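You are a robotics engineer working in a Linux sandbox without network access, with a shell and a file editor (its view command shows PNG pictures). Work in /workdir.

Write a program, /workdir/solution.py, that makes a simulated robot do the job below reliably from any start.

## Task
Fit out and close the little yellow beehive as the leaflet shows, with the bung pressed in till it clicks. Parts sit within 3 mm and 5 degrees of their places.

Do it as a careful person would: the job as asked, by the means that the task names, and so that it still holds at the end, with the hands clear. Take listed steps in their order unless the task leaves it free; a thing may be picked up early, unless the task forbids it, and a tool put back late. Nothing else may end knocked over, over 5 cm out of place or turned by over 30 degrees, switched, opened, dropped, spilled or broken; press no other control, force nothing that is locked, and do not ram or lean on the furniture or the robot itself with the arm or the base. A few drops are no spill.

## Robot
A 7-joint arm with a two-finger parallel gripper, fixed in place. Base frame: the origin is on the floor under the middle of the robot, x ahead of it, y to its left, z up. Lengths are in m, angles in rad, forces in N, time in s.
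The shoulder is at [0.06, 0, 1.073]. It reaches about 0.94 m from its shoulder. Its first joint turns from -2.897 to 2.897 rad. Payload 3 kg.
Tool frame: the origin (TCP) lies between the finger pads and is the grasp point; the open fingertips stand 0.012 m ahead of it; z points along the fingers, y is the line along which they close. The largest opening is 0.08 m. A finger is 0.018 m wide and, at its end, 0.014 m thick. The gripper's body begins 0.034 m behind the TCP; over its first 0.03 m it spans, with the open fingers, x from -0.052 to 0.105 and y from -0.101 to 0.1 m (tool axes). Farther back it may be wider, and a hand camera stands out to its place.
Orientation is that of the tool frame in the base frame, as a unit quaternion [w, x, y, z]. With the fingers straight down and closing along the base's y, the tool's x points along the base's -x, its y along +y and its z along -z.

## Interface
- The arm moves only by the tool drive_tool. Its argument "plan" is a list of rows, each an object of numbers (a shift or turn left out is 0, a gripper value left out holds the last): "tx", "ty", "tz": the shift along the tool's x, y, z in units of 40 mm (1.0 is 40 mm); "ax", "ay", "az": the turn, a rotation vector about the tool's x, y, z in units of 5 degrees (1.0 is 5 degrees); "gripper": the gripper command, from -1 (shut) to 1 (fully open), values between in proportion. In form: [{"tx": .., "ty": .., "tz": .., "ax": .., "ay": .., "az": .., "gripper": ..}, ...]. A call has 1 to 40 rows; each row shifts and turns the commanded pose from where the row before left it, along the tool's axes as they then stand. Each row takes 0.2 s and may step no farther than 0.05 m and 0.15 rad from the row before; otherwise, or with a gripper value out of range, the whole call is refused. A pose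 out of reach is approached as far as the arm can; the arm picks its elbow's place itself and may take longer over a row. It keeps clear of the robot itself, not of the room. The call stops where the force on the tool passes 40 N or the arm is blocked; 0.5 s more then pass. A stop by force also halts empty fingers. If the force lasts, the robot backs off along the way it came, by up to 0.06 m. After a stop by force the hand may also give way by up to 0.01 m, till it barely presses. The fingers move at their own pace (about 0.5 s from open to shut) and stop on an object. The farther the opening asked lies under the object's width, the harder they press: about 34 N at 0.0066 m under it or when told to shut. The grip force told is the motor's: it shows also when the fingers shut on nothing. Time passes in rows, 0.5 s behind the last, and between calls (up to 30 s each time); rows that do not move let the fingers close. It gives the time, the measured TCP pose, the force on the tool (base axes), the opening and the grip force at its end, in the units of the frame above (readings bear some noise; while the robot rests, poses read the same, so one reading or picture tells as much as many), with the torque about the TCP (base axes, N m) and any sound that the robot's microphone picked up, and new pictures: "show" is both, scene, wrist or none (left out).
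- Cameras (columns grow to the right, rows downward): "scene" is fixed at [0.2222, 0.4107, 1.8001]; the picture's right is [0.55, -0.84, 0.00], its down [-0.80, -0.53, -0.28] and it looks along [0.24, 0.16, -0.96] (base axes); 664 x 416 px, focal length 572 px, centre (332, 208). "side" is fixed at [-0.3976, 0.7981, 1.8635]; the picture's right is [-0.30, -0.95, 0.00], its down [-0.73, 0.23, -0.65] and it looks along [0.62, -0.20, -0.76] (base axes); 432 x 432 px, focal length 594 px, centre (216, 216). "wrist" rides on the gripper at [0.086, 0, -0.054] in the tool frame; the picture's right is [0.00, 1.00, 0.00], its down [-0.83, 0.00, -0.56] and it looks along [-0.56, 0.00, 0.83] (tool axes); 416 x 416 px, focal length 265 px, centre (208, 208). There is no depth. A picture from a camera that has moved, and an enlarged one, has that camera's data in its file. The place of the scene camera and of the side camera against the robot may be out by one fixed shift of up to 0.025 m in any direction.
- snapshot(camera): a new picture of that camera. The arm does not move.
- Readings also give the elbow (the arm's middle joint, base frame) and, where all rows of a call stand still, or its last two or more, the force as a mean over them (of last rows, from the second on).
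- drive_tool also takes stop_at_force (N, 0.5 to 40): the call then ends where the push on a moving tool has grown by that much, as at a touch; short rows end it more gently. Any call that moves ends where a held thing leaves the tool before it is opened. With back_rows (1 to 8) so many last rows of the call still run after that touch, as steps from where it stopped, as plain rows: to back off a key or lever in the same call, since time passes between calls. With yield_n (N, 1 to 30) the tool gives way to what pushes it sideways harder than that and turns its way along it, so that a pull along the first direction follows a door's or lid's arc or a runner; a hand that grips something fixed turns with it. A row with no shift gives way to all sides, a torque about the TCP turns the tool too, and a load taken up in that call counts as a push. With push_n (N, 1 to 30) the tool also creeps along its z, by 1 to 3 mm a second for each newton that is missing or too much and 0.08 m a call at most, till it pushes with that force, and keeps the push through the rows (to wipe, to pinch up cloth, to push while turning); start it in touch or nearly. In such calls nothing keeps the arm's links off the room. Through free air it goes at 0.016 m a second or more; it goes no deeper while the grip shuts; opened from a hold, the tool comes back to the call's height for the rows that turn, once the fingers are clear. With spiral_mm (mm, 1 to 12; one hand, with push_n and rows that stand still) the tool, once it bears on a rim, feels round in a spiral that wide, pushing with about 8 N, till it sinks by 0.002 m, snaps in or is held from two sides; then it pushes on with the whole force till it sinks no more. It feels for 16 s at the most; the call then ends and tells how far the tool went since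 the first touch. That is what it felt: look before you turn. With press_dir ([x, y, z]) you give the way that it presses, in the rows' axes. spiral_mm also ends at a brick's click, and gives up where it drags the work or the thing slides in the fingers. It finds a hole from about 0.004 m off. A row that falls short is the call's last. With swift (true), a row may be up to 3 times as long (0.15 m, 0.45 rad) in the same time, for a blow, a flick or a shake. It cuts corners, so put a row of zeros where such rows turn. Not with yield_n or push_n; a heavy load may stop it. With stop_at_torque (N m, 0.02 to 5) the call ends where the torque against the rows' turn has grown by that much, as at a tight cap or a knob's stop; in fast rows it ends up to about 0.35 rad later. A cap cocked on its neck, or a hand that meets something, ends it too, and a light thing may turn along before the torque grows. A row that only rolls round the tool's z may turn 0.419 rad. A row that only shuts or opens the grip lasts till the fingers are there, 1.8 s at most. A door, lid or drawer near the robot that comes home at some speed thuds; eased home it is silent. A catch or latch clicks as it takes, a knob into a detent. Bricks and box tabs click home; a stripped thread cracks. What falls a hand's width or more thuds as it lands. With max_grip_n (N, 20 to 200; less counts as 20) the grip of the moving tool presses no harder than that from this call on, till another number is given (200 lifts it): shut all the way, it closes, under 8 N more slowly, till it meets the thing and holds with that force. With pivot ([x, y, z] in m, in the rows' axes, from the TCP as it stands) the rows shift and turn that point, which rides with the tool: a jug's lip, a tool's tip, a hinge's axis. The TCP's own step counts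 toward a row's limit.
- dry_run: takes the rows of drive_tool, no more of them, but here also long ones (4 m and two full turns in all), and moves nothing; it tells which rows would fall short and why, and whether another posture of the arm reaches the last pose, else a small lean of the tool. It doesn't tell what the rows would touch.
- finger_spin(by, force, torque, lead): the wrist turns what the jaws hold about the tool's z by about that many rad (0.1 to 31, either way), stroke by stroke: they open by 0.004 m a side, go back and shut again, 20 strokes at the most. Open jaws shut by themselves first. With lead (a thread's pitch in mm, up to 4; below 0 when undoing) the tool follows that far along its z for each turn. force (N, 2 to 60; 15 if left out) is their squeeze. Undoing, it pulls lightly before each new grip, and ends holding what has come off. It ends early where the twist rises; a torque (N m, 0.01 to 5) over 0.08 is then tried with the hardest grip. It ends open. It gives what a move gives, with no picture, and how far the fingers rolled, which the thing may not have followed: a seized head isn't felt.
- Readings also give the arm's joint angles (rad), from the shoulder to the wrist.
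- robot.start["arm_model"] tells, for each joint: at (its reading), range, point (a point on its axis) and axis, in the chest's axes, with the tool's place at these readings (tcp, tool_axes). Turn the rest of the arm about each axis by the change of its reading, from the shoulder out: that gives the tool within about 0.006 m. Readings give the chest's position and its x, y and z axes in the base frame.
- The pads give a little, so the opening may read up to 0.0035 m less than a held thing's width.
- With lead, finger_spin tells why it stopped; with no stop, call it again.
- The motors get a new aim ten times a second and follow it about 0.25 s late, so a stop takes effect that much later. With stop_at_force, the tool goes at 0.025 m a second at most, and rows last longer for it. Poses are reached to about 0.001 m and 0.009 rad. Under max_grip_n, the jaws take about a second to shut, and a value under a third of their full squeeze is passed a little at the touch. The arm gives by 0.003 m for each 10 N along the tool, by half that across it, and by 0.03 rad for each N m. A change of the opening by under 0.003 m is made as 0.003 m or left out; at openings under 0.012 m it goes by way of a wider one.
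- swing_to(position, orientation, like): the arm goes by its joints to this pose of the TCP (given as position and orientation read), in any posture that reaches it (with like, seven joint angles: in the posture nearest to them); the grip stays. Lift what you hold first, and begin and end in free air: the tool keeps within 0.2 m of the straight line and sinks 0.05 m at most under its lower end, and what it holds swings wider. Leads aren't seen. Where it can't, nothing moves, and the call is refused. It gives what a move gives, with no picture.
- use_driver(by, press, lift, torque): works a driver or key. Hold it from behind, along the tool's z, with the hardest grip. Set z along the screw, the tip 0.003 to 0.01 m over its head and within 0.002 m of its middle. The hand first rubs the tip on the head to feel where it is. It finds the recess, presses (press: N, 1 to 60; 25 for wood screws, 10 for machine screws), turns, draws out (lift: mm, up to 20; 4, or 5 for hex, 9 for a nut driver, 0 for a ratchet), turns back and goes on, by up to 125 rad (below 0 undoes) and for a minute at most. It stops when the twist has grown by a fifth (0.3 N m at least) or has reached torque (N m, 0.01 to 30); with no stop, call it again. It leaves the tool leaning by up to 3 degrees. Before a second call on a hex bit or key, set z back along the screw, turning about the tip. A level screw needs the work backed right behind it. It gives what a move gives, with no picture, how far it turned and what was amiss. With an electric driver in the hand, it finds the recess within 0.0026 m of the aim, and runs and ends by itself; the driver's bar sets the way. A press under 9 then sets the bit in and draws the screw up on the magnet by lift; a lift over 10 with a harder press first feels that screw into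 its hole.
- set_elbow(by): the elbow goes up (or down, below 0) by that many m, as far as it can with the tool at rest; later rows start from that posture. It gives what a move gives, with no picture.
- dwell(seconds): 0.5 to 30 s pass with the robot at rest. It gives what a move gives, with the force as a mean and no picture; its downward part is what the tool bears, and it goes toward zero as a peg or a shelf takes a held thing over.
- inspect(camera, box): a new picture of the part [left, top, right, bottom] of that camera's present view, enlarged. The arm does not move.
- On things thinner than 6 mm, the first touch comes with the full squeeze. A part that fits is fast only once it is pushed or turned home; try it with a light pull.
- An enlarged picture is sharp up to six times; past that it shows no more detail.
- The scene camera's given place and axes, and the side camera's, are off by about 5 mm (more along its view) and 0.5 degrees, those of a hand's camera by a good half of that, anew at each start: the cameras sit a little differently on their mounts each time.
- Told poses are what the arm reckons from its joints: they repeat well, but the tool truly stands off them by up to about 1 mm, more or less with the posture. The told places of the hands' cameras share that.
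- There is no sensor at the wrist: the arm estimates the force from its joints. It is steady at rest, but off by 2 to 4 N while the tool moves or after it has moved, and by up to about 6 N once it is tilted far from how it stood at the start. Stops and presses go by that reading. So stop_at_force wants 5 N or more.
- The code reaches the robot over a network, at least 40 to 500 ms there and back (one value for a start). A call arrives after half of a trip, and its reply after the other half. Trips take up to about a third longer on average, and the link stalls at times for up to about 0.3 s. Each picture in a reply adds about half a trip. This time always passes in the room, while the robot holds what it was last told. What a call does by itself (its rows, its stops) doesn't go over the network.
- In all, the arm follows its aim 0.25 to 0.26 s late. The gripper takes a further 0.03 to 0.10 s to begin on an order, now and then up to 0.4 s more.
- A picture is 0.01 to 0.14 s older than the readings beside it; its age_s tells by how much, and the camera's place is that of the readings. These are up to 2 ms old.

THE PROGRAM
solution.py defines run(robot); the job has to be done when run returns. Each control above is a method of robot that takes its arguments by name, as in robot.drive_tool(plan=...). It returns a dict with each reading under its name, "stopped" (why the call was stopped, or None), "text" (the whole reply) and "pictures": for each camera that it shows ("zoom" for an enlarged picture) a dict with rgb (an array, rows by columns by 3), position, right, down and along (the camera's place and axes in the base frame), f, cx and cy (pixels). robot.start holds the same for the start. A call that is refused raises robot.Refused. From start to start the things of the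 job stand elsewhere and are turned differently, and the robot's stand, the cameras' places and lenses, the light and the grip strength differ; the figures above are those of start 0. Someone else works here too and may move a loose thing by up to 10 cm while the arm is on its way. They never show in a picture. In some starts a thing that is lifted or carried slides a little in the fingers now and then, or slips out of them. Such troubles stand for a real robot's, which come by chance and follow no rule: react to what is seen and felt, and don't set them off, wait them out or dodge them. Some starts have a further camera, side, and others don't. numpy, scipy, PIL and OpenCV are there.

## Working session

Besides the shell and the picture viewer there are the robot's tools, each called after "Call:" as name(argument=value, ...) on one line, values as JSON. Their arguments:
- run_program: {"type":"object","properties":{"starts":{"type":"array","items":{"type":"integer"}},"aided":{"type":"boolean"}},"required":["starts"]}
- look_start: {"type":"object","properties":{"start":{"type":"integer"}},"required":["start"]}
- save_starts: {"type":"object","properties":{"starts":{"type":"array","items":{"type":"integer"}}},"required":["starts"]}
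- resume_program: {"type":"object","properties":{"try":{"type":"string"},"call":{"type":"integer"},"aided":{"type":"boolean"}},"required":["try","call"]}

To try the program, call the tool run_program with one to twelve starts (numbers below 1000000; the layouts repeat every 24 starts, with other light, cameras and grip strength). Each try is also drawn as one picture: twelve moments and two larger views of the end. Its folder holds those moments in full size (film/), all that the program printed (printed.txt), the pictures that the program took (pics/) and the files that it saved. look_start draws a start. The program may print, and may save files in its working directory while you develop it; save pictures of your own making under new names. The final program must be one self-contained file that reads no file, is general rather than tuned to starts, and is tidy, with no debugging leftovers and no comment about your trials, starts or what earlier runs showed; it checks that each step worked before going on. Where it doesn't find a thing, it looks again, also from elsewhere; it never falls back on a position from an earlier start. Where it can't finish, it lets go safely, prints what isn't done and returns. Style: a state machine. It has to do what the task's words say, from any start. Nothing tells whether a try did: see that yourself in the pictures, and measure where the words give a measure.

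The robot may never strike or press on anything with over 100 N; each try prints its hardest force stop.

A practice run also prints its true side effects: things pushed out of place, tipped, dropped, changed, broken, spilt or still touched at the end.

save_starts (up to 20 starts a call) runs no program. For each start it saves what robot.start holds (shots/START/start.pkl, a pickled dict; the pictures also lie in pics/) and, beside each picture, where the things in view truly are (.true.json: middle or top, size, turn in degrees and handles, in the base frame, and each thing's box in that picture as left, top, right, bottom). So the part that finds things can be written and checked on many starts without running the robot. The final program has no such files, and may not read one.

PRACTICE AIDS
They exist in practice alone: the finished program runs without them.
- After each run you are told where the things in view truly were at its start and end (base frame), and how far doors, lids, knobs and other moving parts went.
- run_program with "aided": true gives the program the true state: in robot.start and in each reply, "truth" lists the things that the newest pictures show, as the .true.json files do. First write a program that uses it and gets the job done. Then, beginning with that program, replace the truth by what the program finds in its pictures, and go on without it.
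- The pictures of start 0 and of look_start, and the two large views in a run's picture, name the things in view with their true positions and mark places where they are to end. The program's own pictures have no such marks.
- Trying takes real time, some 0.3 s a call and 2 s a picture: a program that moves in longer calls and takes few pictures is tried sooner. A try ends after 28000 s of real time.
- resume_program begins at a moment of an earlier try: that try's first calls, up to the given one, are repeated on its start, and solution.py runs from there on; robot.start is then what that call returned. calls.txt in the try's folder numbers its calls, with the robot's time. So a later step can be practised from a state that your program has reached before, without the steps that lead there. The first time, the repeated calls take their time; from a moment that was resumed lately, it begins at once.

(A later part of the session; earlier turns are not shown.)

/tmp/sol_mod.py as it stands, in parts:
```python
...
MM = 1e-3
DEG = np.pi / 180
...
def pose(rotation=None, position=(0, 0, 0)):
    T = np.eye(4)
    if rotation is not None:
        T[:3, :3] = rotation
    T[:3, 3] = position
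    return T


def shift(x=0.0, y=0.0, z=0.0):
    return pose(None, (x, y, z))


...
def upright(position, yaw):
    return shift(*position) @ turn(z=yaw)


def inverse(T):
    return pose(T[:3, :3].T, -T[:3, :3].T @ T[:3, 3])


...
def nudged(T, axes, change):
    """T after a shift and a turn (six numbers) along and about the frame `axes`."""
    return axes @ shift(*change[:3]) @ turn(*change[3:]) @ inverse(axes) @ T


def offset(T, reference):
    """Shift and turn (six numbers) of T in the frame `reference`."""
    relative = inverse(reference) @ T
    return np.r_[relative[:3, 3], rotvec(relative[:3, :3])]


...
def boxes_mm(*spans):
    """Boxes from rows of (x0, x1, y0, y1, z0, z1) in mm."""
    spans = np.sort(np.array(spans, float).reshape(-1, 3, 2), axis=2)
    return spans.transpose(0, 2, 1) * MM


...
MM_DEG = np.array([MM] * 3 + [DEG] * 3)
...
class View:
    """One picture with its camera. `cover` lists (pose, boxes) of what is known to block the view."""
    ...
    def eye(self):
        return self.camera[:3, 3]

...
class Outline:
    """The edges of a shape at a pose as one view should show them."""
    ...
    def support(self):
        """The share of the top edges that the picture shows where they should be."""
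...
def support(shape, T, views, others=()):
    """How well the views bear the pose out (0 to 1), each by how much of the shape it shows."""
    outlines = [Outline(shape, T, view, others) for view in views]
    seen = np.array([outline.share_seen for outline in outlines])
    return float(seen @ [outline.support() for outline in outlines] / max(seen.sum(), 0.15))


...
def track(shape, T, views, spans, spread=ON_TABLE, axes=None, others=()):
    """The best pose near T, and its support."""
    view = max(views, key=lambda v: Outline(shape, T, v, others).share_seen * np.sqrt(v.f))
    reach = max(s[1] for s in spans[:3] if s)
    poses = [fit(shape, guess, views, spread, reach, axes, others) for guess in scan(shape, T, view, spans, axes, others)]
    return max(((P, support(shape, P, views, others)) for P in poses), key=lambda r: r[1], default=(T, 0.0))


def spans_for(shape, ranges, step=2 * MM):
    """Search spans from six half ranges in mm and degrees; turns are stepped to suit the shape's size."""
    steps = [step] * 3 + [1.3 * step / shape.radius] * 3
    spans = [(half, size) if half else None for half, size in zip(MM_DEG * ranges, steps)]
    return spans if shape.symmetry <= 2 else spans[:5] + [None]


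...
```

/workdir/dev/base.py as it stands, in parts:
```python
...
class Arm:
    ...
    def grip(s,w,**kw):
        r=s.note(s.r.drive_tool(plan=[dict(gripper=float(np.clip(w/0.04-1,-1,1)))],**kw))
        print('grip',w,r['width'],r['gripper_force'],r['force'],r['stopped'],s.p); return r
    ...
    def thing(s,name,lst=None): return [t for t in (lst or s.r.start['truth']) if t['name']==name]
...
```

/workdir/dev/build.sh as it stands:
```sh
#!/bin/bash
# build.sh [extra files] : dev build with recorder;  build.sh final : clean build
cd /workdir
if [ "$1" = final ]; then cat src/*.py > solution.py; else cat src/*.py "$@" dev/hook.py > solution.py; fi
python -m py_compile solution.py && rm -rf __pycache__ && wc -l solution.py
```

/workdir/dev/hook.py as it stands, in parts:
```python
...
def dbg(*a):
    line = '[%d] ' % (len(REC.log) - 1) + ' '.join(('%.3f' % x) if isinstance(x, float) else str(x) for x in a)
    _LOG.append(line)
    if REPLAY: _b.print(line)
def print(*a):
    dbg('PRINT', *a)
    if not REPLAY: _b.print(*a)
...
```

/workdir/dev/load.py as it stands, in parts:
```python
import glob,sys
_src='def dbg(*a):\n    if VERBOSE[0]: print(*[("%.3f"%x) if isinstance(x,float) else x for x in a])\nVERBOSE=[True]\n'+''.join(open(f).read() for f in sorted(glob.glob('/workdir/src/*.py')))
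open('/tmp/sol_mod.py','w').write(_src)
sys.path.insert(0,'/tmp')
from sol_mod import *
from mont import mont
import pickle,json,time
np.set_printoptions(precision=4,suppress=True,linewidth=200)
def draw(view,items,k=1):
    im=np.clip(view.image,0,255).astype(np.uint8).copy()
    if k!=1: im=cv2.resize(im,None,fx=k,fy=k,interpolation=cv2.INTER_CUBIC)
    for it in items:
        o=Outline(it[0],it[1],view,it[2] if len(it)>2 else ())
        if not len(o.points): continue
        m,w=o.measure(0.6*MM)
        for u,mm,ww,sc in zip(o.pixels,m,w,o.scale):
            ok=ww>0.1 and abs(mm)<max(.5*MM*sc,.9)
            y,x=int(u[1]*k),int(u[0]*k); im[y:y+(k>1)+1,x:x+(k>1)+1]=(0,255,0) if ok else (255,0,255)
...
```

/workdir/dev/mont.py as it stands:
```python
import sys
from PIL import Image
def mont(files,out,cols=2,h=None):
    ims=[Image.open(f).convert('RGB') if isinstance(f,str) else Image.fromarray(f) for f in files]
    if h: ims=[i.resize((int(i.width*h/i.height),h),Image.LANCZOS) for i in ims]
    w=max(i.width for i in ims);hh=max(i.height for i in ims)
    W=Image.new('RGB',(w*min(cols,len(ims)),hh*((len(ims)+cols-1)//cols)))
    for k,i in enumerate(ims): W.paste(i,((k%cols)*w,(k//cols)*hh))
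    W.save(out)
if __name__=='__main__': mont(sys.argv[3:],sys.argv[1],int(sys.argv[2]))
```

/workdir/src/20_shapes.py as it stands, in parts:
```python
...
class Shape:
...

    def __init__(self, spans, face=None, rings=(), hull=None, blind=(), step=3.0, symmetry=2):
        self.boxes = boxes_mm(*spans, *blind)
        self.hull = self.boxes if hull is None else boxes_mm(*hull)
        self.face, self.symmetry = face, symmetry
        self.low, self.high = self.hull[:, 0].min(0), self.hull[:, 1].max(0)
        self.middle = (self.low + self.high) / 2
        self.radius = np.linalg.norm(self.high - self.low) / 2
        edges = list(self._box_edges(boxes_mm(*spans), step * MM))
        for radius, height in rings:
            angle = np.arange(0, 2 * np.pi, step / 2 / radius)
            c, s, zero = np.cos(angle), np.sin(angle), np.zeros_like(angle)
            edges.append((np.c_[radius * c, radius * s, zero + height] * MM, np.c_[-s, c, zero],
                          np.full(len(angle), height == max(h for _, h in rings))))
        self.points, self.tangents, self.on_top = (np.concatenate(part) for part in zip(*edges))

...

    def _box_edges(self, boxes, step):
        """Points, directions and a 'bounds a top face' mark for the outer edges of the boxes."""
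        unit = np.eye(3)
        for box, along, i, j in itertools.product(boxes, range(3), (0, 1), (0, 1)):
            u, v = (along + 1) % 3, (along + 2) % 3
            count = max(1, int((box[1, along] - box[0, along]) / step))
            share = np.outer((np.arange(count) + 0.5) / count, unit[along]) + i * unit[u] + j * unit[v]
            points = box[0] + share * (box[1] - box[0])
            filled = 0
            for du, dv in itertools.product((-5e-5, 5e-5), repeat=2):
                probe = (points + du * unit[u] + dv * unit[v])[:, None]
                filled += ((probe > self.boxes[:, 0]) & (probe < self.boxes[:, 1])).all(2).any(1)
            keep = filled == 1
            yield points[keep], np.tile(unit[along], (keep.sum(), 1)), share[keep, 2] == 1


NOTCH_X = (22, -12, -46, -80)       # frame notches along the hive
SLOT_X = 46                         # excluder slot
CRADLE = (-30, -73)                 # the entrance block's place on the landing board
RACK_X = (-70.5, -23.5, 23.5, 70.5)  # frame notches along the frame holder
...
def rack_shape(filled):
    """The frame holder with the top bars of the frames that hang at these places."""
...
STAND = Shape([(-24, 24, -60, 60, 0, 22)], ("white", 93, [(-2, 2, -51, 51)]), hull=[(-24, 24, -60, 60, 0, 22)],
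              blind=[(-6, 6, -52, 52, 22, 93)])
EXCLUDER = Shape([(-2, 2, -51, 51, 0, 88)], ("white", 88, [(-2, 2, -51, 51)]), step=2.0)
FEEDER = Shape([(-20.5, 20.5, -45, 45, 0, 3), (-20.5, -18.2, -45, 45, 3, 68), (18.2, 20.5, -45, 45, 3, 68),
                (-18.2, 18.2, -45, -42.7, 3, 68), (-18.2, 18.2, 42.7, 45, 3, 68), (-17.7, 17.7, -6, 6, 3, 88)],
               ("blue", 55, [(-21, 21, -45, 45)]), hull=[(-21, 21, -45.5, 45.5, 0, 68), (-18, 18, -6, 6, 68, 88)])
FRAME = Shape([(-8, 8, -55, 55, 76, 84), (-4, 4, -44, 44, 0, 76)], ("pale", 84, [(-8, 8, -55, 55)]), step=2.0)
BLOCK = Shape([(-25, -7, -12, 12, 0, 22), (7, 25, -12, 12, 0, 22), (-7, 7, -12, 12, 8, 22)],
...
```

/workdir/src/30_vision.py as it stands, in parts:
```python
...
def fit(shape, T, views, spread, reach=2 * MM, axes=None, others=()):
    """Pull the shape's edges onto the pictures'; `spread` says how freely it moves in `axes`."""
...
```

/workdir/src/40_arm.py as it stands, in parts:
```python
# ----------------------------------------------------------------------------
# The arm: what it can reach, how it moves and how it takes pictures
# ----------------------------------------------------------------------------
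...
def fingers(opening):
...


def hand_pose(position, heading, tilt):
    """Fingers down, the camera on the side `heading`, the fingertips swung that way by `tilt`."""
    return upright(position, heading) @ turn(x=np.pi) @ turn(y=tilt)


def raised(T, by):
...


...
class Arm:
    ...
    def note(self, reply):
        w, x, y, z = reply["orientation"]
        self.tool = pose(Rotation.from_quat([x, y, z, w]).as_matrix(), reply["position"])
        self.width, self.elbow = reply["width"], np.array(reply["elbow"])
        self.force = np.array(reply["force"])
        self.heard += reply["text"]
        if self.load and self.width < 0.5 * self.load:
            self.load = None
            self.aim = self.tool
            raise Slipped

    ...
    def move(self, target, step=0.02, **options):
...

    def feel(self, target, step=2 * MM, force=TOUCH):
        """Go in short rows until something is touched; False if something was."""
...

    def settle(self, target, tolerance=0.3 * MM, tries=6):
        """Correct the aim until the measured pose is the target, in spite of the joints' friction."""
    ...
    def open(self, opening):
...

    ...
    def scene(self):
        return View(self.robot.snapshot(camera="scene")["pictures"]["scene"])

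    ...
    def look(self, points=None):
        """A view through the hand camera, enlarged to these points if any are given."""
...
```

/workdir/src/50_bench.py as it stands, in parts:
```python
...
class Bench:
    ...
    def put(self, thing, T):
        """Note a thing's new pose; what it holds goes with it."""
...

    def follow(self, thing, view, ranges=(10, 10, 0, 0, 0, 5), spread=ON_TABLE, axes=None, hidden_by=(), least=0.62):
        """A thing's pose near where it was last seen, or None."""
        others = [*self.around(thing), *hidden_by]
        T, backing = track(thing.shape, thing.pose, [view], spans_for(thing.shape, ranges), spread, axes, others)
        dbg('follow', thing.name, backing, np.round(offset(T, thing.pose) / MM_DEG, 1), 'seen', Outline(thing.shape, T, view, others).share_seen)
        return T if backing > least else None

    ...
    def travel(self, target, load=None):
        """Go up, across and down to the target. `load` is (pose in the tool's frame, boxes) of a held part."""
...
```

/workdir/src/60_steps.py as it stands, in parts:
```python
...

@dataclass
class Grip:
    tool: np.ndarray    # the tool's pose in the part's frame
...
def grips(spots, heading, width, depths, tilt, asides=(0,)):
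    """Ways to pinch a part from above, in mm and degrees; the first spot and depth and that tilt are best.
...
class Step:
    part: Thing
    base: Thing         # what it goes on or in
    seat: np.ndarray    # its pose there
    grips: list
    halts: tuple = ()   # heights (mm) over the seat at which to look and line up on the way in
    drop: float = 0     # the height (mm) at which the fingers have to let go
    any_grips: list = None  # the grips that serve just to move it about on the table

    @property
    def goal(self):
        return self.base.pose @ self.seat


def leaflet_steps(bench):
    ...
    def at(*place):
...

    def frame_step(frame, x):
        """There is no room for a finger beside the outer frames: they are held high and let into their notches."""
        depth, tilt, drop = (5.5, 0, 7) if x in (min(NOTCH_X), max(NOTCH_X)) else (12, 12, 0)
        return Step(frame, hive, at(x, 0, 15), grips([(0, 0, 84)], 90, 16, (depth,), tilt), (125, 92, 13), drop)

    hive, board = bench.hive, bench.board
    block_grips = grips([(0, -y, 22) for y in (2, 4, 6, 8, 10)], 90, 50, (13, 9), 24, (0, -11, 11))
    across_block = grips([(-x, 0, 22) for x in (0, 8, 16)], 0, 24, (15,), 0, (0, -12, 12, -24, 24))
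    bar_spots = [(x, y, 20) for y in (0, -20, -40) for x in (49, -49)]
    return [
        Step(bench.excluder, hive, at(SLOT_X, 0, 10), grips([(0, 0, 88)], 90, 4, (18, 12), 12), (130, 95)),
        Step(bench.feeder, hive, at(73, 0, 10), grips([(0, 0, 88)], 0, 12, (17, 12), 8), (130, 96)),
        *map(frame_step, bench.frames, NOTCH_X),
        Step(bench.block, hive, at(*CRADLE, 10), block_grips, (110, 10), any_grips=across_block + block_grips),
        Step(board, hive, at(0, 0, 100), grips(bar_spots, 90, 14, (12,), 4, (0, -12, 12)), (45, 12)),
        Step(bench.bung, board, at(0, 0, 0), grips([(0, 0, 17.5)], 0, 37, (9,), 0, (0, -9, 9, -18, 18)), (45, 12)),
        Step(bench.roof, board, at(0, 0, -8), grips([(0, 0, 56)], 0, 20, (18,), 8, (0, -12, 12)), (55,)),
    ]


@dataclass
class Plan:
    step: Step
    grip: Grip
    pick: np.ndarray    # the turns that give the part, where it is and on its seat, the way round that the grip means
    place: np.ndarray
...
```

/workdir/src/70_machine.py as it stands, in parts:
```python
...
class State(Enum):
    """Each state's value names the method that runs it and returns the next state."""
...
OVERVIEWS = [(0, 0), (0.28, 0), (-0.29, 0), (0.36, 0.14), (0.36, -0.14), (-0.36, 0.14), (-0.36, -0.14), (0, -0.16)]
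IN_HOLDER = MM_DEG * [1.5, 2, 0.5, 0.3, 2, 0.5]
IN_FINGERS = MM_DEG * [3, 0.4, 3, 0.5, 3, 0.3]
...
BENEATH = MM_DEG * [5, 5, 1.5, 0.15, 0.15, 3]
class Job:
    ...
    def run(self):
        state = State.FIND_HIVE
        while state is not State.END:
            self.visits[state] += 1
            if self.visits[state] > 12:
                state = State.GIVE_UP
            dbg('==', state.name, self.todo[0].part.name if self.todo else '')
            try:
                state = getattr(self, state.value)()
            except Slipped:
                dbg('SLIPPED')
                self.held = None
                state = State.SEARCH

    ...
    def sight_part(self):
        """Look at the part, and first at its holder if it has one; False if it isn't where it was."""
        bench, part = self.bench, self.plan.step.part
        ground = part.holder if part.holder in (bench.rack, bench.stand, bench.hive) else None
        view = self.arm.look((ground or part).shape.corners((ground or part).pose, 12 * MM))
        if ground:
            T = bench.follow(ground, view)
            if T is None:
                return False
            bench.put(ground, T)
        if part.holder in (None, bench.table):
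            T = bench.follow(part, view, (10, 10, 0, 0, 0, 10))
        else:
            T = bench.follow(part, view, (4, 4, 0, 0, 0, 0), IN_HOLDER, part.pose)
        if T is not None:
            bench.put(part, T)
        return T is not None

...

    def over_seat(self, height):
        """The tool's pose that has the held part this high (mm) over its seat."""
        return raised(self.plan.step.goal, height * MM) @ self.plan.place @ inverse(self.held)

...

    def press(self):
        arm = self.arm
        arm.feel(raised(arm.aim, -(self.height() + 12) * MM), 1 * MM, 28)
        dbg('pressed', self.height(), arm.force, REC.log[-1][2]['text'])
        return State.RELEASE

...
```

```bash
cd /workdir && cut -c1-170 runs/011_start0/log.txt | head -75
```

```text
[0] == FIND_HIVE queen excluder
[1] scene hive 0.942
[4] wrist hive 0.934
[4] == CALIBRATE queen excluder
[6] calib 0.952
[8] calib 0.988
[10] calib 0.961
[12] calib 0.966
[12] mount [-1.37 -0.27 -1.41  0.03  0.08  0.02] hive [0.4558 0.5976 0.7394] -44.932
[12] == SURVEY queen excluder
[21] find frame holder True 0.840
[21] find roof True 0.852
[21] find crown board True 0.769
[21] find excluder holder True 0.883
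[21] find feeder True 0.419
[21] find entrance block True 0.875
[21] find bung True 0.897
[21]   at hive body (array([0.4558, 0.5976, 0.7394]), np.float64(-44.9))
[21]   at leaflet (array([0.5582, 0.7003, 0.7394]), np.float64(-44.9))
[21]   at queen excluder (array([0.5028, 0.396 , 0.7445]), np.float64(138.3))
[21]   at comb frame 1 (array([0.7373, 0.4047, 0.7546]), np.float64(139.7))
[21]   at comb frame 2 (array([0.7015, 0.4351, 0.7546]), np.float64(139.7))
[21]   at comb frame 3 (array([0.6656, 0.4655, 0.7546]), np.float64(139.7))
[21]   at comb frame 4 (array([0.6298, 0.496 , 0.7546]), np.float64(139.7))
[21]   at frame holder (array([0.6836, 0.4503, 0.7396]), np.float64(139.7))
[21]   at roof (array([0.1685, 0.7355, 0.7392]), np.float64(135.7))
[21]   at crown board (array([0.3048, 0.8167, 0.7396]), np.float64(137.1))
[21]   at excluder holder (array([0.5028, 0.396 , 0.7395]), np.float64(138.3))
[21]   at feeder (array([0.5384, 0.3097, 0.7395]), np.float64(128.3))
[21]   at entrance block (array([0.6629, 0.2798, 0.7394]), np.float64(172.8))
[21]   at bung (array([0.5859, 0.2365, 0.7395]), np.float64(-0.0))
[21] == CHOOSE queen excluder
[21] plan 0.000 [-0.  -1.2 83.6] tilt 12 aside 0.000 
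[21] == LOCATE queen excluder
[21] travel level 0.164 rows 64
[25] follow excluder holder 1.000 [ 0.7 -0.2 -0.1 -0.   0.   0.2] seen 0.946
[25] follow queen excluder 0.830 [-0.   1.9 -0.   0.  -0.   0.1] seen 0.811
[25] == GRASP queen excluder
[27] follow excluder holder 1.000 [ 0.1  0.5 -0.1 -0.   0.  -0. ] seen 0.830
[27] follow queen excluder 0.813 [-0.   4.   0.   0.  -0.1  0. ] seen 0.717
[32] at grasp [ 0.11  0.27 -1.03  0.07  0.09  0.02] [-1.2  1.   0.3]
[34] shut 3.800 [ 0.    0.06 -0.13 -0.03  0.03  0.06] [-1.8 -0.4  0.4]
[35] == CARRY queen excluder
[35] travel level 0.234 rows 43
[39] == INSERT queen excluder
[41] held 0.704 [-6.23 -0.2  11.73  0.09 13.12 -0.03] seen 0.764
[41] follow hive body 0.972 [ 0.5 -0.1  0.3  0.   0.   0. ] seen 0.746
[43] held 0.822 [-6.09 -0.37 11.08  0.21 13.07 -0.18] seen 0.689
[43] follow hive body 0.978 [-0.3 -0.   0.  -0.   0.  -0. ] seen 0.731
[49] lined up 130 [-0.72 -0.32  0.22 -0.11  0.01  0.12]
[51] held 0.914 [-5.94 -0.28 11.13  0.1  12.96 -0.14] seen 0.764
[51] follow hive body 0.960 [-0.  -0.  -0.4 -0.   0.  -0. ] seen 0.649
[57] lined up 95 [-0.12 -0.11  0.36 -0.04 -0.08 -0.26]
[58]    STOP stopped in row 17: the force on the tool changed by as much as was asked; the commanded po [0.4913, 0.5682, 0.9119] [-2.1, 0.8, 1.5]
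[58] down 68.005 [-0.6  -1.4  68.01 -0.55 -0.11 -0.26] [-2.1  0.8  1.5]
[59] == INSERT queen excluder
[61] held 0.882 [-6.09 -0.32 11.    0.1  12.6  -0.16] seen 0.717
[61] follow hive body 0.976 [-0.   0.1  0.2 -0.   0.   0. ] seen 0.726
[67] lined up 130 [ 0.02 -0.24 -0.05 -0.1   0.04  0.11]
[69] held 0.878 [-6.05 -0.36 10.55  0.03 12.68 -0.26] seen 0.698
[69] follow hive body 0.947 [-0.1 -0.3  0.1 -0.   0.  -0. ] seen 0.648
[75] lined up 95 [-0.21  0.34  0.22  0.19  0.34  0.21]
[76]    STOP stopped in row 16: the force on the tool changed by as much as was asked; the commanded po [0.4921, 0.5678, 0.9126] [-2.1, 1.2, 2.0]
[76] down 68.930 [-0.66 -0.11 68.93  0.08  0.39  0.21] [-2.1  1.2  2. ]
[77] == INSERT queen excluder
[79] held 0.883 [-6.34 -0.2  10.66 -0.05 11.91 -0.16] seen 0.792
[79] follow hive body 0.970 [ 0.1  0.2 -0.3  0.  -0.  -0. ] seen 0.731
[85] lined up 130 [ 0.22  0.56 -0.26  0.14 -0.03 -0.24]
[87] held 0.810 [-6.38 -0.28 10.43  0.02 11.79 -0.18] seen 0.745
[87] follow hive body 0.955 [-0.2 -0.2  0.1 -0.   0.  -0. ] seen 0.649
[93] lined up 95 [ 0.76  0.13  0.51  0.22 -0.44  0.17]
[94]    STOP stopped in row 16: the force on the tool changed by as much as was asked; the commanded po [0.4928, 0.5686, 0.913] [-2.1, 0.9, -0.3]
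[94] down 69.612 [ 0.71  1.05 69.61  0.22 -0.44  0.17] [-2.1  0.9 -0.3]
[95] == INSERT queen excluder
[97] held 0.817 [-6.34 -0.31 10.2   0.02 11.57 -0.21] seen 0.708
```

```bash
cd /workdir && cat > dev/rec.py <<'EOF'
from load import *
import re
class Rec:
    """Recorded run: .view(k) gives the View of call k, .tool(k) the tool pose then."""
    def __init__(s,d):
        if not d.startswith('/'): d=glob.glob('/workdir/runs/%s*'%d)[0]
        s.d=d; s.log=pickle.load(open(d+'/rec.pkl','rb')); s.txt=open(d+'/log.txt').read()
        m=re.findall(r'mount \[([^\]]*)\]',s.txt)
        s.mount=nudged(np.eye(4),np.eye(4),np.array(m[-1].split(),float)*MM_DEG) if m else np.eye(4)
    def reply(s,k):
        while 'position' not in s.log[k][2]: k-=1
        return s.log[k][2]
    def tool(s,k):
        r=s.reply(k); w,x,y,z=r['orientation']; return pose(Rotation.from_quat([x,y,z,w]).as_matrix(),r['position'])
    def view(s,k):
        p=s.log[k][2]['pictures']; name=[n for n in p][0]
        if name=='scene': return View(p[name])
        return View(p[name],s.mount,[(s.tool(k),fingers(s.reply(k)['width'])+[[-1.5*MM],[1.5*MM]]*np.array([1,0,1]))])
    def pics(s): return [k for k,c in enumerate(s.log) if c[0] in('snapshot','inspect')]
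    def truth(s,k,name):
        while k>=0:
            t=[x for x in (s.log[k][2].get('truth') or []) if x['name']==name]
            if t: return t
            k-=1
EOF
cd dev && python - <<'EOF'
from rec import *
r=Rec('011')
g=grips([(0, 0, 88)], 90, 4, (18, 12), 12)[0]
print(r.truth(27,'queen excluder'),r.truth(41,'queen excluder'))
ims=[]
T=upright((0.5028,0.396,0.7445),138.3*DEG)
for k in (25,27): ims.append(draw(r.view(k),[(EXCLUDER,T)],1.5))
for k in (41,51): ims.append(draw(r.view(k),[(EXCLUDER,r.tool(k)@inverse(g.tool))],1.5))
mont(ims,'/tmp/a.png',2)
EOF
```

```text
[{'name': 'queen excluder', 'centre': [0.501, 0.398, 0.789], 'size': [0.004, 0.102, 0.088], 'yaw': -42.0, 'tilt': 3, 'foot_top_z': [0.745, 0.833]}] [{'name': 'queen excluder', 'centre': [0.485, 0.561, 0.925], 'size': [0.004, 0.102, 0.088], 'yaw': 135.0, 'tilt': 0, 'foot_top_z': [0.881, 0.969]}]
```

View /tmp/a.png

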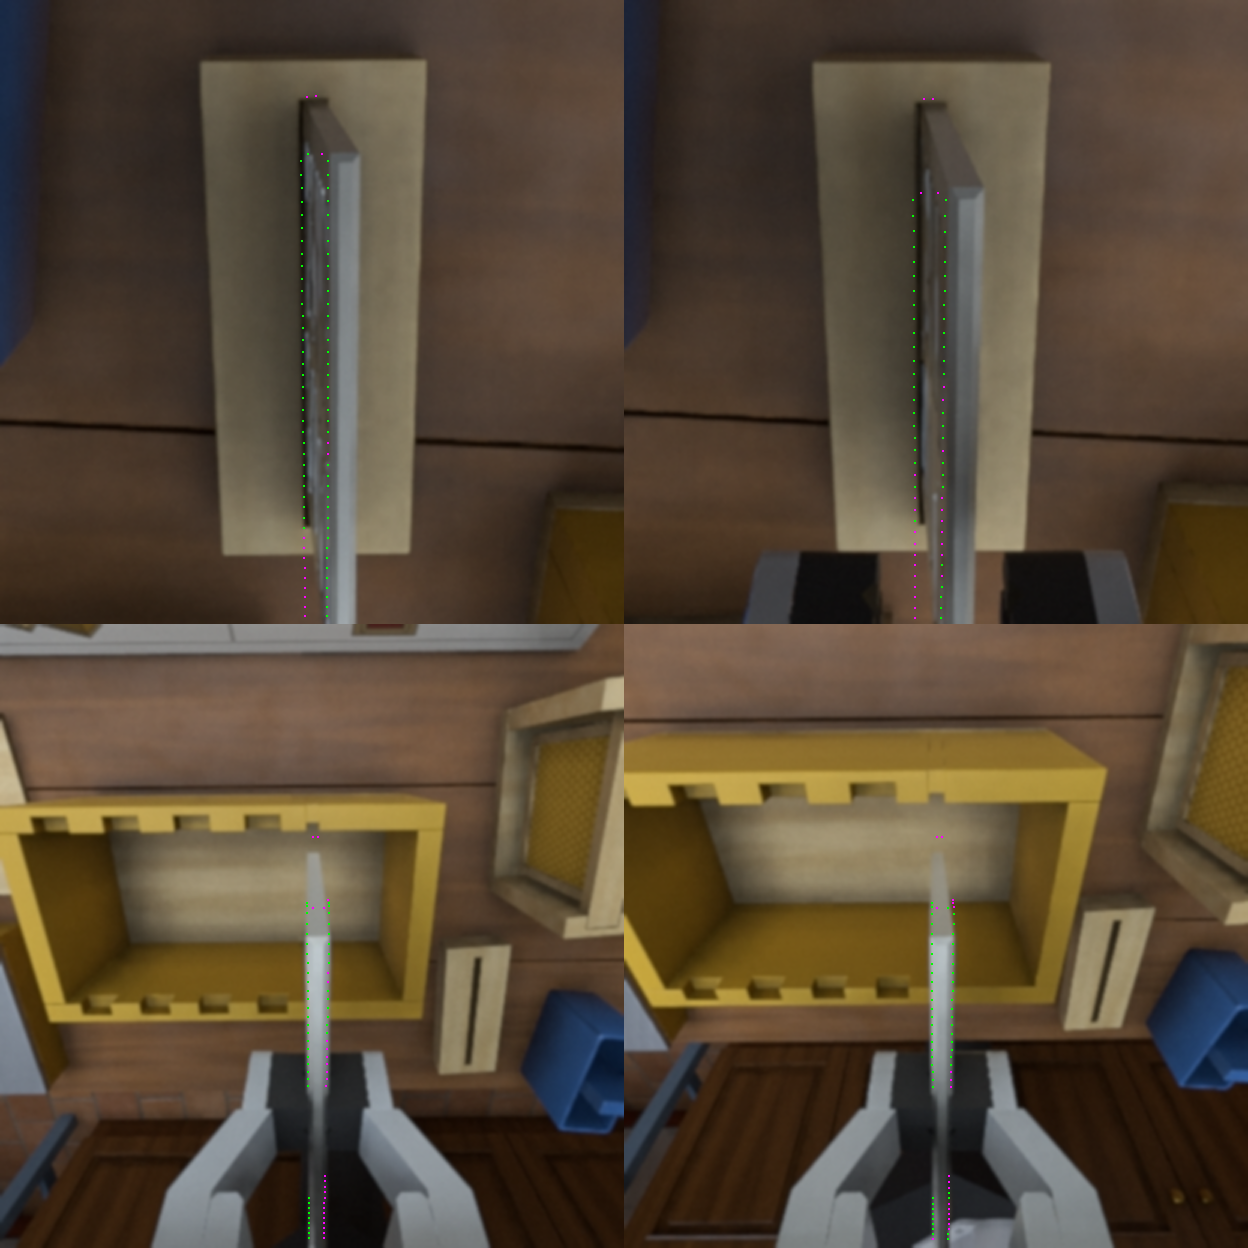

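```bash
cd /workdir && python - <<'EOF'
p='/workdir/src/20_shapes.py'; s=open(p).read()
s=s.replace('''    def __init__(self, spans, face=None, rings=(), hull=None, blind=(), step=3.0, symmetry=2):''','''    def __init__(self, spans, face=None, rings=(), hull=None, blind=(), step=3.0, least=1, symmetry=2):''')
s=s.replace("self._box_edges(boxes_mm(*spans), step * MM))","self._box_edges(boxes_mm(*spans), step * MM, least))")
s=s.replace("def _box_edges(self, boxes, step):","def _box_edges(self, boxes, step, least):")
s=s.replace("count = max(1, int(","count = max(least, int(")
s=s.replace("[(-2, 2, -51, 51)]), step=2.0)\nFEEDER","[(-2, 2, -51, 51)]), step=5.0, least=14)\nFEEDER")
s=s.replace('''[(-8, 8, -55, 55)]), step=2.0)''','''[(-8, 8, -55, 55)]), step=3.0, least=14)''')
open(p,'w').write(s)
EOF
cd dev && python - <<'EOF'
from rec import *
r=Rec('011')
g=grips([(0, 0, 88)], 90, 4, (18, 12), 12)[0]
ims=[]
S=upright((0.5028,0.396,0.7395),138.3*DEG)
for k in (25,27):
    v=r.view(k); S,_=track(STAND,S,[v],spans_for(STAND,(10,10,0,0,0,5)))
    T0=S@shift(z=.005)
    T,s=track(EXCLUDER,T0,[v],spans_for(EXCLUDER,(1,0,0,0,4,0),0.7*MM),MM_DEG*[.5,.5,.3,.2,1,.3],T0@shift(z=.008),[(S,STAND.hull)])
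    print(k,s,offset(T,T0)/MM_DEG); ims.append(draw(v,[(EXCLUDER,T,[(S,STAND.hull)])],1.5))
for k in (41,43,51,61,69):
    v=r.view(k); tool=r.tool(k); T0=tool@inverse(g.tool)
    T=fit(EXCLUDER,T0,[v],IN_FINGERS,1.5*MM,tool); print(k,'nominal',round(support(EXCLUDER,T,[v]),2),offset(inverse(tool)@T@g.tool,np.eye(4))/MM_DEG)
    for rg in ((12,0,0,0,14,0),(12,0,12,0,14,0)):
        T,s=track(EXCLUDER,T0,[v],spans_for(EXCLUDER,rg,1.5*MM),IN_FINGERS,tool); print('     ',round(s,2),offset(inverse(tool)@T@g.tool,np.eye(4))/MM_DEG)
        if k in (41,51) and rg[2]==0: ims.append(draw(v,[(EXCLUDER,T)],3)[300:924,300:924])
mont(ims,'/tmp/a.png',2)
EOF
```

```text
25 0.804347813129425 [-0.4552  0.1105  0.0071 -0.0282  3.1202 -0.0173]
27 0.9796028137207032 [ 0.3658  0.2204 -0.0118 -0.0595  2.3077  0.0208]
41 nominal 0.33 [-0.0487 -0.071  -0.1209  0.0119  0.0801 -0.037 ]
      0.74 [-6.2371 -0.1011 -0.2011  0.0316 -0.2084 -0.0493]
      0.62 [ 0.2708 -0.0634  2.7608  0.0229 13.656   0.0076]
43 nominal 0.37 [ 0.1412  0.0333 -0.0917  0.0103 -0.1109 -0.0104]
      0.68 [-5.838  -0.0018  0.0365  0.0412  1.3893 -0.0153]
      0.68 [-7.3568  0.0516  1.3292  0.0118  0.1451  0.0192]
51 nominal 0.47 [-0.2619 -0.0988 -0.3605  0.0041  0.267  -0.0265]
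      0.79 [-4.3644 -0.1456 -0.0716  0.0304  3.4538 -0.0339]
      0.82 [-10.4938  -0.1616   7.6239   0.0163   1.8646   0.0064]
61 nominal 0.44 [ 0.2374 -0.0129 -0.0015 -0.0017 -0.0393  0.0008]
      0.76 [-4.4256 -0.059  -0.0587  0.0331  3.32   -0.0089]
      0.71 [-4.4227 -0.1845  5.9045  0.0507  9.9489 -0.0265]
69 nominal 0.44 [ 0.6012  0.0704  0.0138 -0.0006 -0.1712  0.0155]
      0.79 [-5.765   0.0201 -0.0504  0.0288  1.4653  0.008 ]
      0.57 [-5.9386 -0.0569  4.5787  0.0157  6.6693  0.0182]
```

View /tmp/a.png

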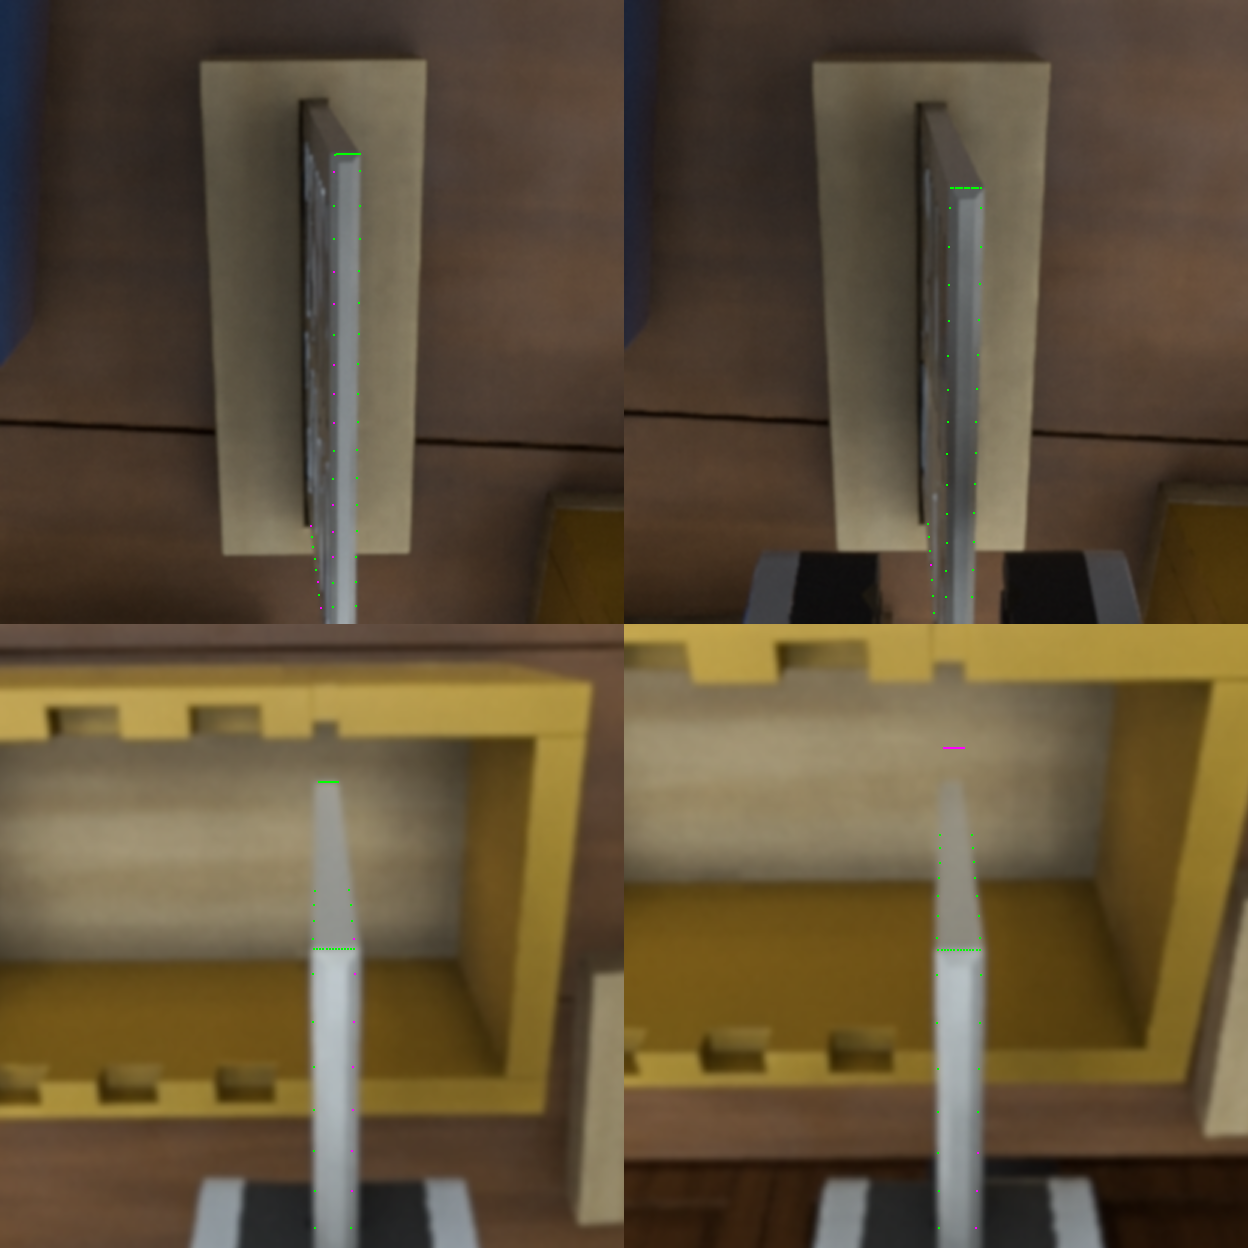

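```bash
cd /workdir && python - <<'EOF'
p='/workdir/src/60_steps.py'; s=open(p).read()
s=s.replace('''    halts: tuple = ()   # heights (mm) over the seat at which to look and line up on the way in
    drop: float = 0     # the height (mm) at which the fingers have to let go
''','''    halts: tuple = ()   # places (mm from the seat, y toward the camera) from which to look on the way in
    mouth: float = 10   # the height (mm) from which it goes straight down
    drop: float = 0     # the height (mm) at which the fingers have to let go
''')
a=s.index("        return Step(frame, hive"); b=s.index("@dataclass\nclass Plan")
s=s[:a]+'''        return Step(frame, hive, at(x, 0, 15), grips([(0, 0, 84)], 90, 16, (depth,), tilt),
                    [(0, 0, 115), (0, 0, 15)], 11, drop)

    hive, board = bench.hive, bench.board
    block_grips = grips([(0, -y, 22) for y in (2, 4, 6, 8, 10)], 90, 50, (13, 9), 24, (0, -11, 11))
    across_block = grips([(-x, 0, 22) for x in (0, 8, 16)], 0, 24, (15,), 0, (0, -12, 12, -24, 24))
    bar_spots = [(x, y, 20) for y in (0, -20, -40) for x in (49, -49)]
    return [
        Step(bench.excluder, hive, at(SLOT_X, 0, 10), grips([(0, 0, 88)], 90, 4, (18, 12), 12),
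             [(0, 10, 125), (10, 5, 100)], 93),
        Step(bench.feeder, hive, at(73, 0, 10), grips([(0, 0, 88)], 0, 12, (17, 12), 8), [(0, 0, 125), (0, 0, 99)], 95),
        *map(frame_step, bench.frames, NOTCH_X),
        Step(bench.block, hive, at(*CRADLE, 10), block_grips, [(0, 0, 110), (0, 0, 14)], 8,
             any_grips=across_block + block_grips),
        Step(board, hive, at(0, 0, 100), grips(bar_spots, 90, 14, (12,), 4, (0, -12, 12)), [(0, 0, 45), (0, 0, 15)], 5),
        Step(bench.bung, board, at(0, 0, 0), grips([(0, 0, 17.5)], 0, 37, (9,), 0, (0, -9, 9, -18, 18)),
             [(0, 0, 50), (0, 0, 25)], 9),
        Step(bench.roof, board, at(0, 0, -8), grips([(0, 0, 56)], 0, 20, (18,), 8, (0, -12, 12)), [(0, 0, 55)], 34),
    ]


'''+s[b:]
open(p,'w').write(s)

p='/workdir/src/70_machine.py'; s=open(p).read()
s=s.replace('''            T = bench.follow(part, view, (4, 4, 0, 0, 0, 0), IN_HOLDER, part.pose)
''','''            T = bench.follow(part, view, (2, 0, 0, 0, 4, 0), IN_HOLDER, part.pose @ shift(z=8 * MM), step=MM)
''')
s=s.replace("IN_HOLDER = MM_DEG * [1.5, 2, 0.5, 0.3, 2, 0.5]","IN_HOLDER = MM_DEG * [0.7, 0.7, 0.3, 0.2, 1, 0.4]")
a=s.index("    def over_seat("); b=s.index("    def press(")
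s=s[:a]+'''    def over_seat(self, place):
        """The tool's pose that has the held part at this place (mm) from its seat."""
        return self.plan.step.goal @ self.plan.place @ shift(*np.array(place) * MM) @ inverse(self.held)

    def height(self):
        """How high (mm) the held part is over its seat."""
        return offset(self.arm.tool @ self.held, self.plan.step.goal)[2] / MM

    def carry(self):
        step = self.plan.step
        self.bench.travel(self.over_seat(step.halts[0] if step.halts else (0, 0, 110)), (self.held, step.part.shape.hull))
        return State.INSERT

    def sight_held(self, view):
        """Measure how the part sits in the fingers; False if it isn't made out."""
        shape, tool = self.plan.step.part.shape, self.arm.tool
        T = fit(shape, tool @ self.held, [view], IN_FINGERS, 1.5 * MM, tool)
        backing = support(shape, T, [view])
        dbg('held0', backing, np.round(offset(inverse(tool) @ T @ self.plan.grip.tool, np.eye(4)) / MM_DEG, 2), 'seen', Outline(shape, T, view).share_seen)
        for ranges in ((12, 0, 0, 0, 14, 0), (12, 0, 12, 0, 14, 0)):
            slid, slid_backing = track(shape, tool @ self.held, [view], spans_for(shape, ranges, 1.5 * MM), IN_FINGERS, tool)
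            if slid_backing > backing + 0.12:
                T, backing = slid, slid_backing
                dbg('held1', backing, np.round(offset(inverse(tool) @ T @ self.plan.grip.tool, np.eye(4)) / MM_DEG, 2))
        if backing > 0.55:
            self.held = inverse(tool) @ T
        return backing > 0.55

    def line_up(self, halt):
        """Bring the part to this place before its seat, looking at both; False if the way is blocked."""
        arm, bench, step = self.arm, self.bench, self.plan.step
        for _ in range(3):
            if not arm.feel(self.over_seat(halt), 4 * MM):
                return False
            view, before = arm.look(), self.over_seat(halt)
            self.sight_held(view)
            hidden_by = [(arm.tool @ self.held, step.part.shape.hull)]
            T = bench.follow(step.base, view, (6, 6, 0, 0, 0, 2), BENEATH, hidden_by=hidden_by)
            if T is not None:
                bench.put(step.base, T)
            if np.abs(offset(self.over_seat(halt), before) / MM_DEG).max() < 2.5:
                break
        return True

    def insert(self):
        arm, step = self.arm, self.plan.step
        arm.heard = ""
        if all(self.line_up(halt) for halt in step.halts) and arm.feel(self.over_seat((0, 0, step.mouth))):
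            arm.settle(self.over_seat((0, 0, step.mouth)))
            dbg('mouth', np.round(offset(arm.tool @ self.held, step.goal @ self.plan.place) / MM_DEG, 2))
            arm.feel(raised(arm.aim, (step.drop - 5 - self.height()) * MM))
            dbg('down', np.round(offset(arm.tool @ self.held, step.goal @ self.plan.place) / MM_DEG, 2), arm.force)
            if step.part is self.bench.bung:
                return State.PRESS
            if self.height() < step.drop + 1.5 or step.part is self.bench.roof:
                return State.RELEASE
        arm.move(self.over_seat(step.halts[0] if step.halts else (0, 0, 110)))
        return State.INSERT

'''+s[b:]
s=s.replace("self.visits[state] > 12","self.visits[state] > 4")
open(p,'w').write(s)
p='/workdir/src/50_bench.py'; s=open(p).read()
s=s.replace("hidden_by=(), least=0.62):","hidden_by=(), step=2 * MM):")
s=s.replace("spans_for(thing.shape, ranges), spread","spans_for(thing.shape, ranges, step), spread")
s=s.replace("return T if backing > least else None","return T if backing > 0.62 else None")
open(p,'w').write(s)
EOF
dev/build.sh
```

```text
1374 solution.py
```

Call:
run_program(starts=[0], aided=true)

```text
start 0: the program ran to its end; ended at 345 s after 139 calls; force stops 0; side effects: none; picture: runs/012_start0/film.png
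truly, at the start (base frame, m): comb frame middle [0.63, 0.496, 0.797], turned -40.0 degrees; comb frame middle [0.666, 0.465, 0.797], turned -40.0 degrees; comb frame middle [0.702, 0.435, 0.797], turned -40.0 degrees; comb frame middle [0.738, 0.404, 0.797], turned -40.0 degrees; queen excluder middle [0.501, 0.398, 0.789], turned -42.0 degrees; bee feeder middle [0.539, 0.309, 0.784], turned -51.0 degrees; entrance block middle [0.663, 0.28, 0.751], turned 172.0 degrees; crown board middle [0.305, 0.816, 0.75], turned -43.0 degrees; hive roof middle [0.169, 0.736, 0.768], turned -44.0 degrees; feed hole bung middle [0.586, 0.236, 0.749], turned -123.0 degrees; excluder holder middle [0.503, 0.396, 0.751], turned -42.0 degrees; mating hive body middle [0.443, 0.585, 0.79], turned -45.0 degrees; frame holder middle [0.684, 0.45, 0.79], turned -40.0 degrees
truly, at the end (base frame, m): comb frame middle [0.63, 0.496, 0.797], turned -40.0 degrees; comb frame middle [0.666, 0.465, 0.797], turned -40.0 degrees; comb frame middle [0.702, 0.435, 0.797], turned -40.0 degrees; comb frame middle [0.738, 0.404, 0.797], turned -40.0 degrees; queen excluder middle [0.489, 0.566, 0.794], turned 135.0 degrees; bee feeder middle [0.507, 0.546, 0.794], turned 135.0 degrees; entrance block middle [0.663, 0.28, 0.751], turned 172.0 degrees; crown board middle [0.305, 0.816, 0.75], turned -43.0 degrees; hive roof middle [0.169, 0.736, 0.768], turned -44.0 degrees; feed hole bung middle [0.586, 0.236, 0.749], turned -123.0 degrees; frame holder middle [0.684, 0.45, 0.79], turned -40.0 degrees; excluder holder middle [0.502, 0.397, 0.751], turned -41.0 degrees; mating hive body middle [0.443, 0.585, 0.79], turned -45.0 degrees; beehive leaflet middle [0.625, 0.766, 0.873], turned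 -45.0 degrees
Not done: comb frame 1, comb frame 2, comb frame 3, comb frame 4, entrance block, crown board, bung, roof
```

```bash
cd /workdir && tail -n +30 runs/012_start0/log.txt | cut -c1-150 | head -90
```

```text
[21]   at entrance block (array([0.6632, 0.2799, 0.7394]), np.float64(171.8))
[21]   at bung (array([0.5864, 0.2363, 0.7394]), np.float64(0.0))
[21] == CHOOSE queen excluder
[21] plan 0.000 [-0.  -1.2 83.6] tilt 12 aside 0.000 
[21] == LOCATE queen excluder
[21] travel level 0.164 rows 64
[25] follow excluder holder 1.000 [ 1.3  0.1 -0.1 -0.   0.   0.1] seen 0.946
[25] follow queen excluder 0.870 [ 0.7  0.2 -0.  -0.   2.3  0. ] seen 0.676
[25] == GRASP queen excluder
[27] follow excluder holder 1.000 [-0.2 -0.  -0.1 -0.  -0.  -0. ] seen 0.839
[27] follow queen excluder 0.768 [ 1.1  0.1  0.  -0.  -1.2 -0. ] seen 0.588
[30] at grasp [ 0.08 -0.14  0.79  0.33 -0.36 -0.33] [-2.3  0.   1.3]
[33] shut 3.800 [ 0.16 -0.31 -0.21 -0.07  0.12  0.24] [-0.6 -0.4  1. ]
[34] == CARRY queen excluder
[34] travel level 0.234 rows 43
[38] == INSERT queen excluder
[40] held0 0.692 [ 0.12  0.02 -0.09 -0.   -0.27  0.01] seen 0.529
[40] follow hive body 0.984 [ 0.1  0.   0.3  0.   0.  -0. ] seen 0.705
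[42] held0 0.675 [ 0.14 -0.02 -0.12  0.03 -0.37 -0.04] seen 0.588
[42] follow hive body 0.975 [ 0.4  0.  -0.1 -0.   0.   0. ] seen 0.549
[49] mouth [ 1.06 -0.   93.34  0.21 -0.27 -0.19]
[51]    STOP stopped in row 10: the force on the tool changed by as much as was asked; the commanded po [0.4889, 0.5643, 0.8336] [-3.0, 2.2, 0.9]
[51] down [ 0.73  1.18  0.64  0.1  -0.23 -0.23] [-3.   2.2  0.9]
[51] == RELEASE queen excluder
[54] == CHECK queen excluder
[54] travel level 0.164 rows 4
[56] follow hive body 0.983 [-0.3 -0.4 -0.2 -0.   0.  -0. ] seen 0.770
[56] follow queen excluder 0.941 [ 0.1  0.1  3.2  0.3  0.1 -0. ] seen 1.000
[56] check [ 0.14  0.06  3.22  0.34  0.06 -0.04]
[56] == CHOOSE feeder
[56] plan 0.000 [-0.8  0.  84.1] tilt 8 aside 0.000 
[56] == LOCATE feeder
[56] travel level 0.164 rows 67
[60] follow feeder 0.657 [ 0.2 -0.5 -0.1  0.   0.   0.5] seen 0.960
[60] == GRASP feeder
[62] follow feeder 0.488 [-0.   0.  -0.1  0.   0.  -0.2] seen 0.808
[62] == SEARCH feeder
[63] find feeder True 0.413
[63] == CHOOSE feeder
[63] plan 0.000 [-0.8  0.  84.1] tilt 8 aside 0.000 
[63] == LOCATE feeder
[63] travel level 0.163 rows 2
[67] follow feeder 0.905 [-0.6  0.3 -0.4  0.  -0.  -0.3] seen 0.960
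[67] == GRASP feeder
[69] follow feeder 0.892 [-0.2 -0.1 -0.3 -0.  -0.   0. ] seen 0.808
[72] at grasp [-0.55  0.3  -0.33  0.01 -0.02 -0.25] [-1.1  1.2 -0.3]
[75] shut 11.900 [ 0.14 -0.41 -0.13  0.07 -0.06  0.27] [-0.8  0.6  0.6]
[76] == CARRY feeder
[76] travel level 0.234 rows 47
[80] == INSERT feeder
[82] held0 0.844 [-0.49  0.08  0.68  0.07  0.17 -0.02] seen 0.773
[82] follow hive body 0.990 [-0.3 -0.  -0.1 -0.   0.   0.1] seen 0.170
[84] held0 0.815 [-0.2   0.26  0.    0.16 -0.25 -0.05] seen 0.778
[84] follow hive body 1.000 [-0.2 -0.   0.  -0.   0.  -0. ] seen 0.197
[89] mouth [-0.31  0.21 94.81  0.01  0.08  0.07]
[91]    STOP stopped in row 10: the force on the tool changed by as much as was asked; the commanded po [0.5065, 0.5459, 0.8333] [-1.5, 0.9, 1.2]
[91] down [ 0.84 -1.01  0.02 -0.13 -0.48  0.06] [-1.5  0.9  1.2]
[91] == RELEASE feeder
[94] == CHECK feeder
[94] travel level 0.163 rows 5
[96] follow hive body 0.938 [ 0.1  0.2 -0.   0.  -0.  -0.1] seen 0.656
[96] follow feeder 0.863 [ 0.2 -0.4 -1.5  0.4 -0.5  0.2] seen 0.960
[96] check [ 0.2  -0.35 -1.52  0.36 -0.54  0.24]
[96] == CHOOSE comb frame 1
[96] plan 0.198 [-0.   0.8 91.6] tilt -8 aside 0.000 
[96] == LOCATE comb frame 1
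[96] travel level 0.164 rows 35
[99] follow frame holder 0.860 [-0.1 -0.1 -0.3 -0.   0.  -0. ] seen 0.727
[99] follow comb frame 1 0.656 [ 0.  -0.   0.  -0.   0.   0.1] seen 0.640
[99] == GRASP comb frame 1
[101] follow frame holder 0.879 [ 0.  -0.2 -0.  -0.   0.   0. ] seen 0.469
[101] follow comb frame 1 0.581 [ 0.   0.   0.   0.   0.1 -0. ] seen 0.620
[101] == SEARCH comb frame 1
[102] find frame holder False 0.560
[106] find frame holder True 0.843
[106] == CHOOSE comb frame 1
[106] plan 0.198 [-0.   0.8 91.6] tilt -8 aside 0.000 
[106] == LOCATE comb frame 1
[106] travel level 0.164 rows 48
[110] follow frame holder 0.809 [-0.2 -0.1 -0.2 -0.   0.   0. ] seen 0.731
[110] follow comb frame 1 0.703 [ 1.1 -0.   0.  -0.  -1.1 -0.1] seen 0.640
[110] == GRASP comb frame 1
[112] follow frame holder 0.805 [-0.2  0.1 -0.1 -0.   0.   0. ] seen 0.484
[112] follow comb frame 1 0.577 [ 2.1  0.   0.  -0.  -1.1  0.1] seen 0.630
[112] == SEARCH comb frame 1
[113] find frame holder False 0.560
[117] find frame holder True 0.843
[117] == CHOOSE comb frame 1
[117] plan 0.203 [-0.   0.8 91.6] tilt -8 aside 0.000 
[117] == LOCATE comb frame 1
```

```bash
cd /workdir/dev && python - <<'EOF'
from rec import *
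r=Rec('012')
ims=[]
F=upright((0.5386,0.3095,0.7394),128.5*DEG)
for k in (60,62):
    v=r.view(k); T,s=track(FEEDER,F,[v],spans_for(FEEDER,(10,10,0,0,0,5))); print(s,offset(T,F)/MM_DEG); ims.append(draw(v,[(FEEDER,T)],1.5))
RK=rack_shape(RACK_X); S=upright((0.6836,0.4503,0.7396),139.7*DEG)
for k in (99,101):
    v=r.view(k); S,_=track(RK,S,[v],spans_for(RK,(10,10,0,0,0,5)))
    T0=S@shift(-.0705,0,.015)
    T=fit(FRAME,T0,[v],IN_HOLDER,others=[(S,RK.hull)])
    print(k,offset(T,T0)/MM_DEG); ims.append(draw(v,[(FRAME,T,[(S,RK.hull)])],1.5))
mont(ims,'/tmp/a.png',2)
EOF
```

```text
0.9105263352394104 [ 0.2332 -0.5134 -0.3854  0.0033 -0.008   0.7511]
0.4499999880790711 [-0.1731 -0.1816 -0.0732  0.0022  0.0024 -0.41  ]
99 [-0.002  -0.0004  0.0053 -0.0006  0.0505  0.0576]
101 [-0.0047 -0.0004  0.0077 -0.0005  0.1286  0.0198]
```

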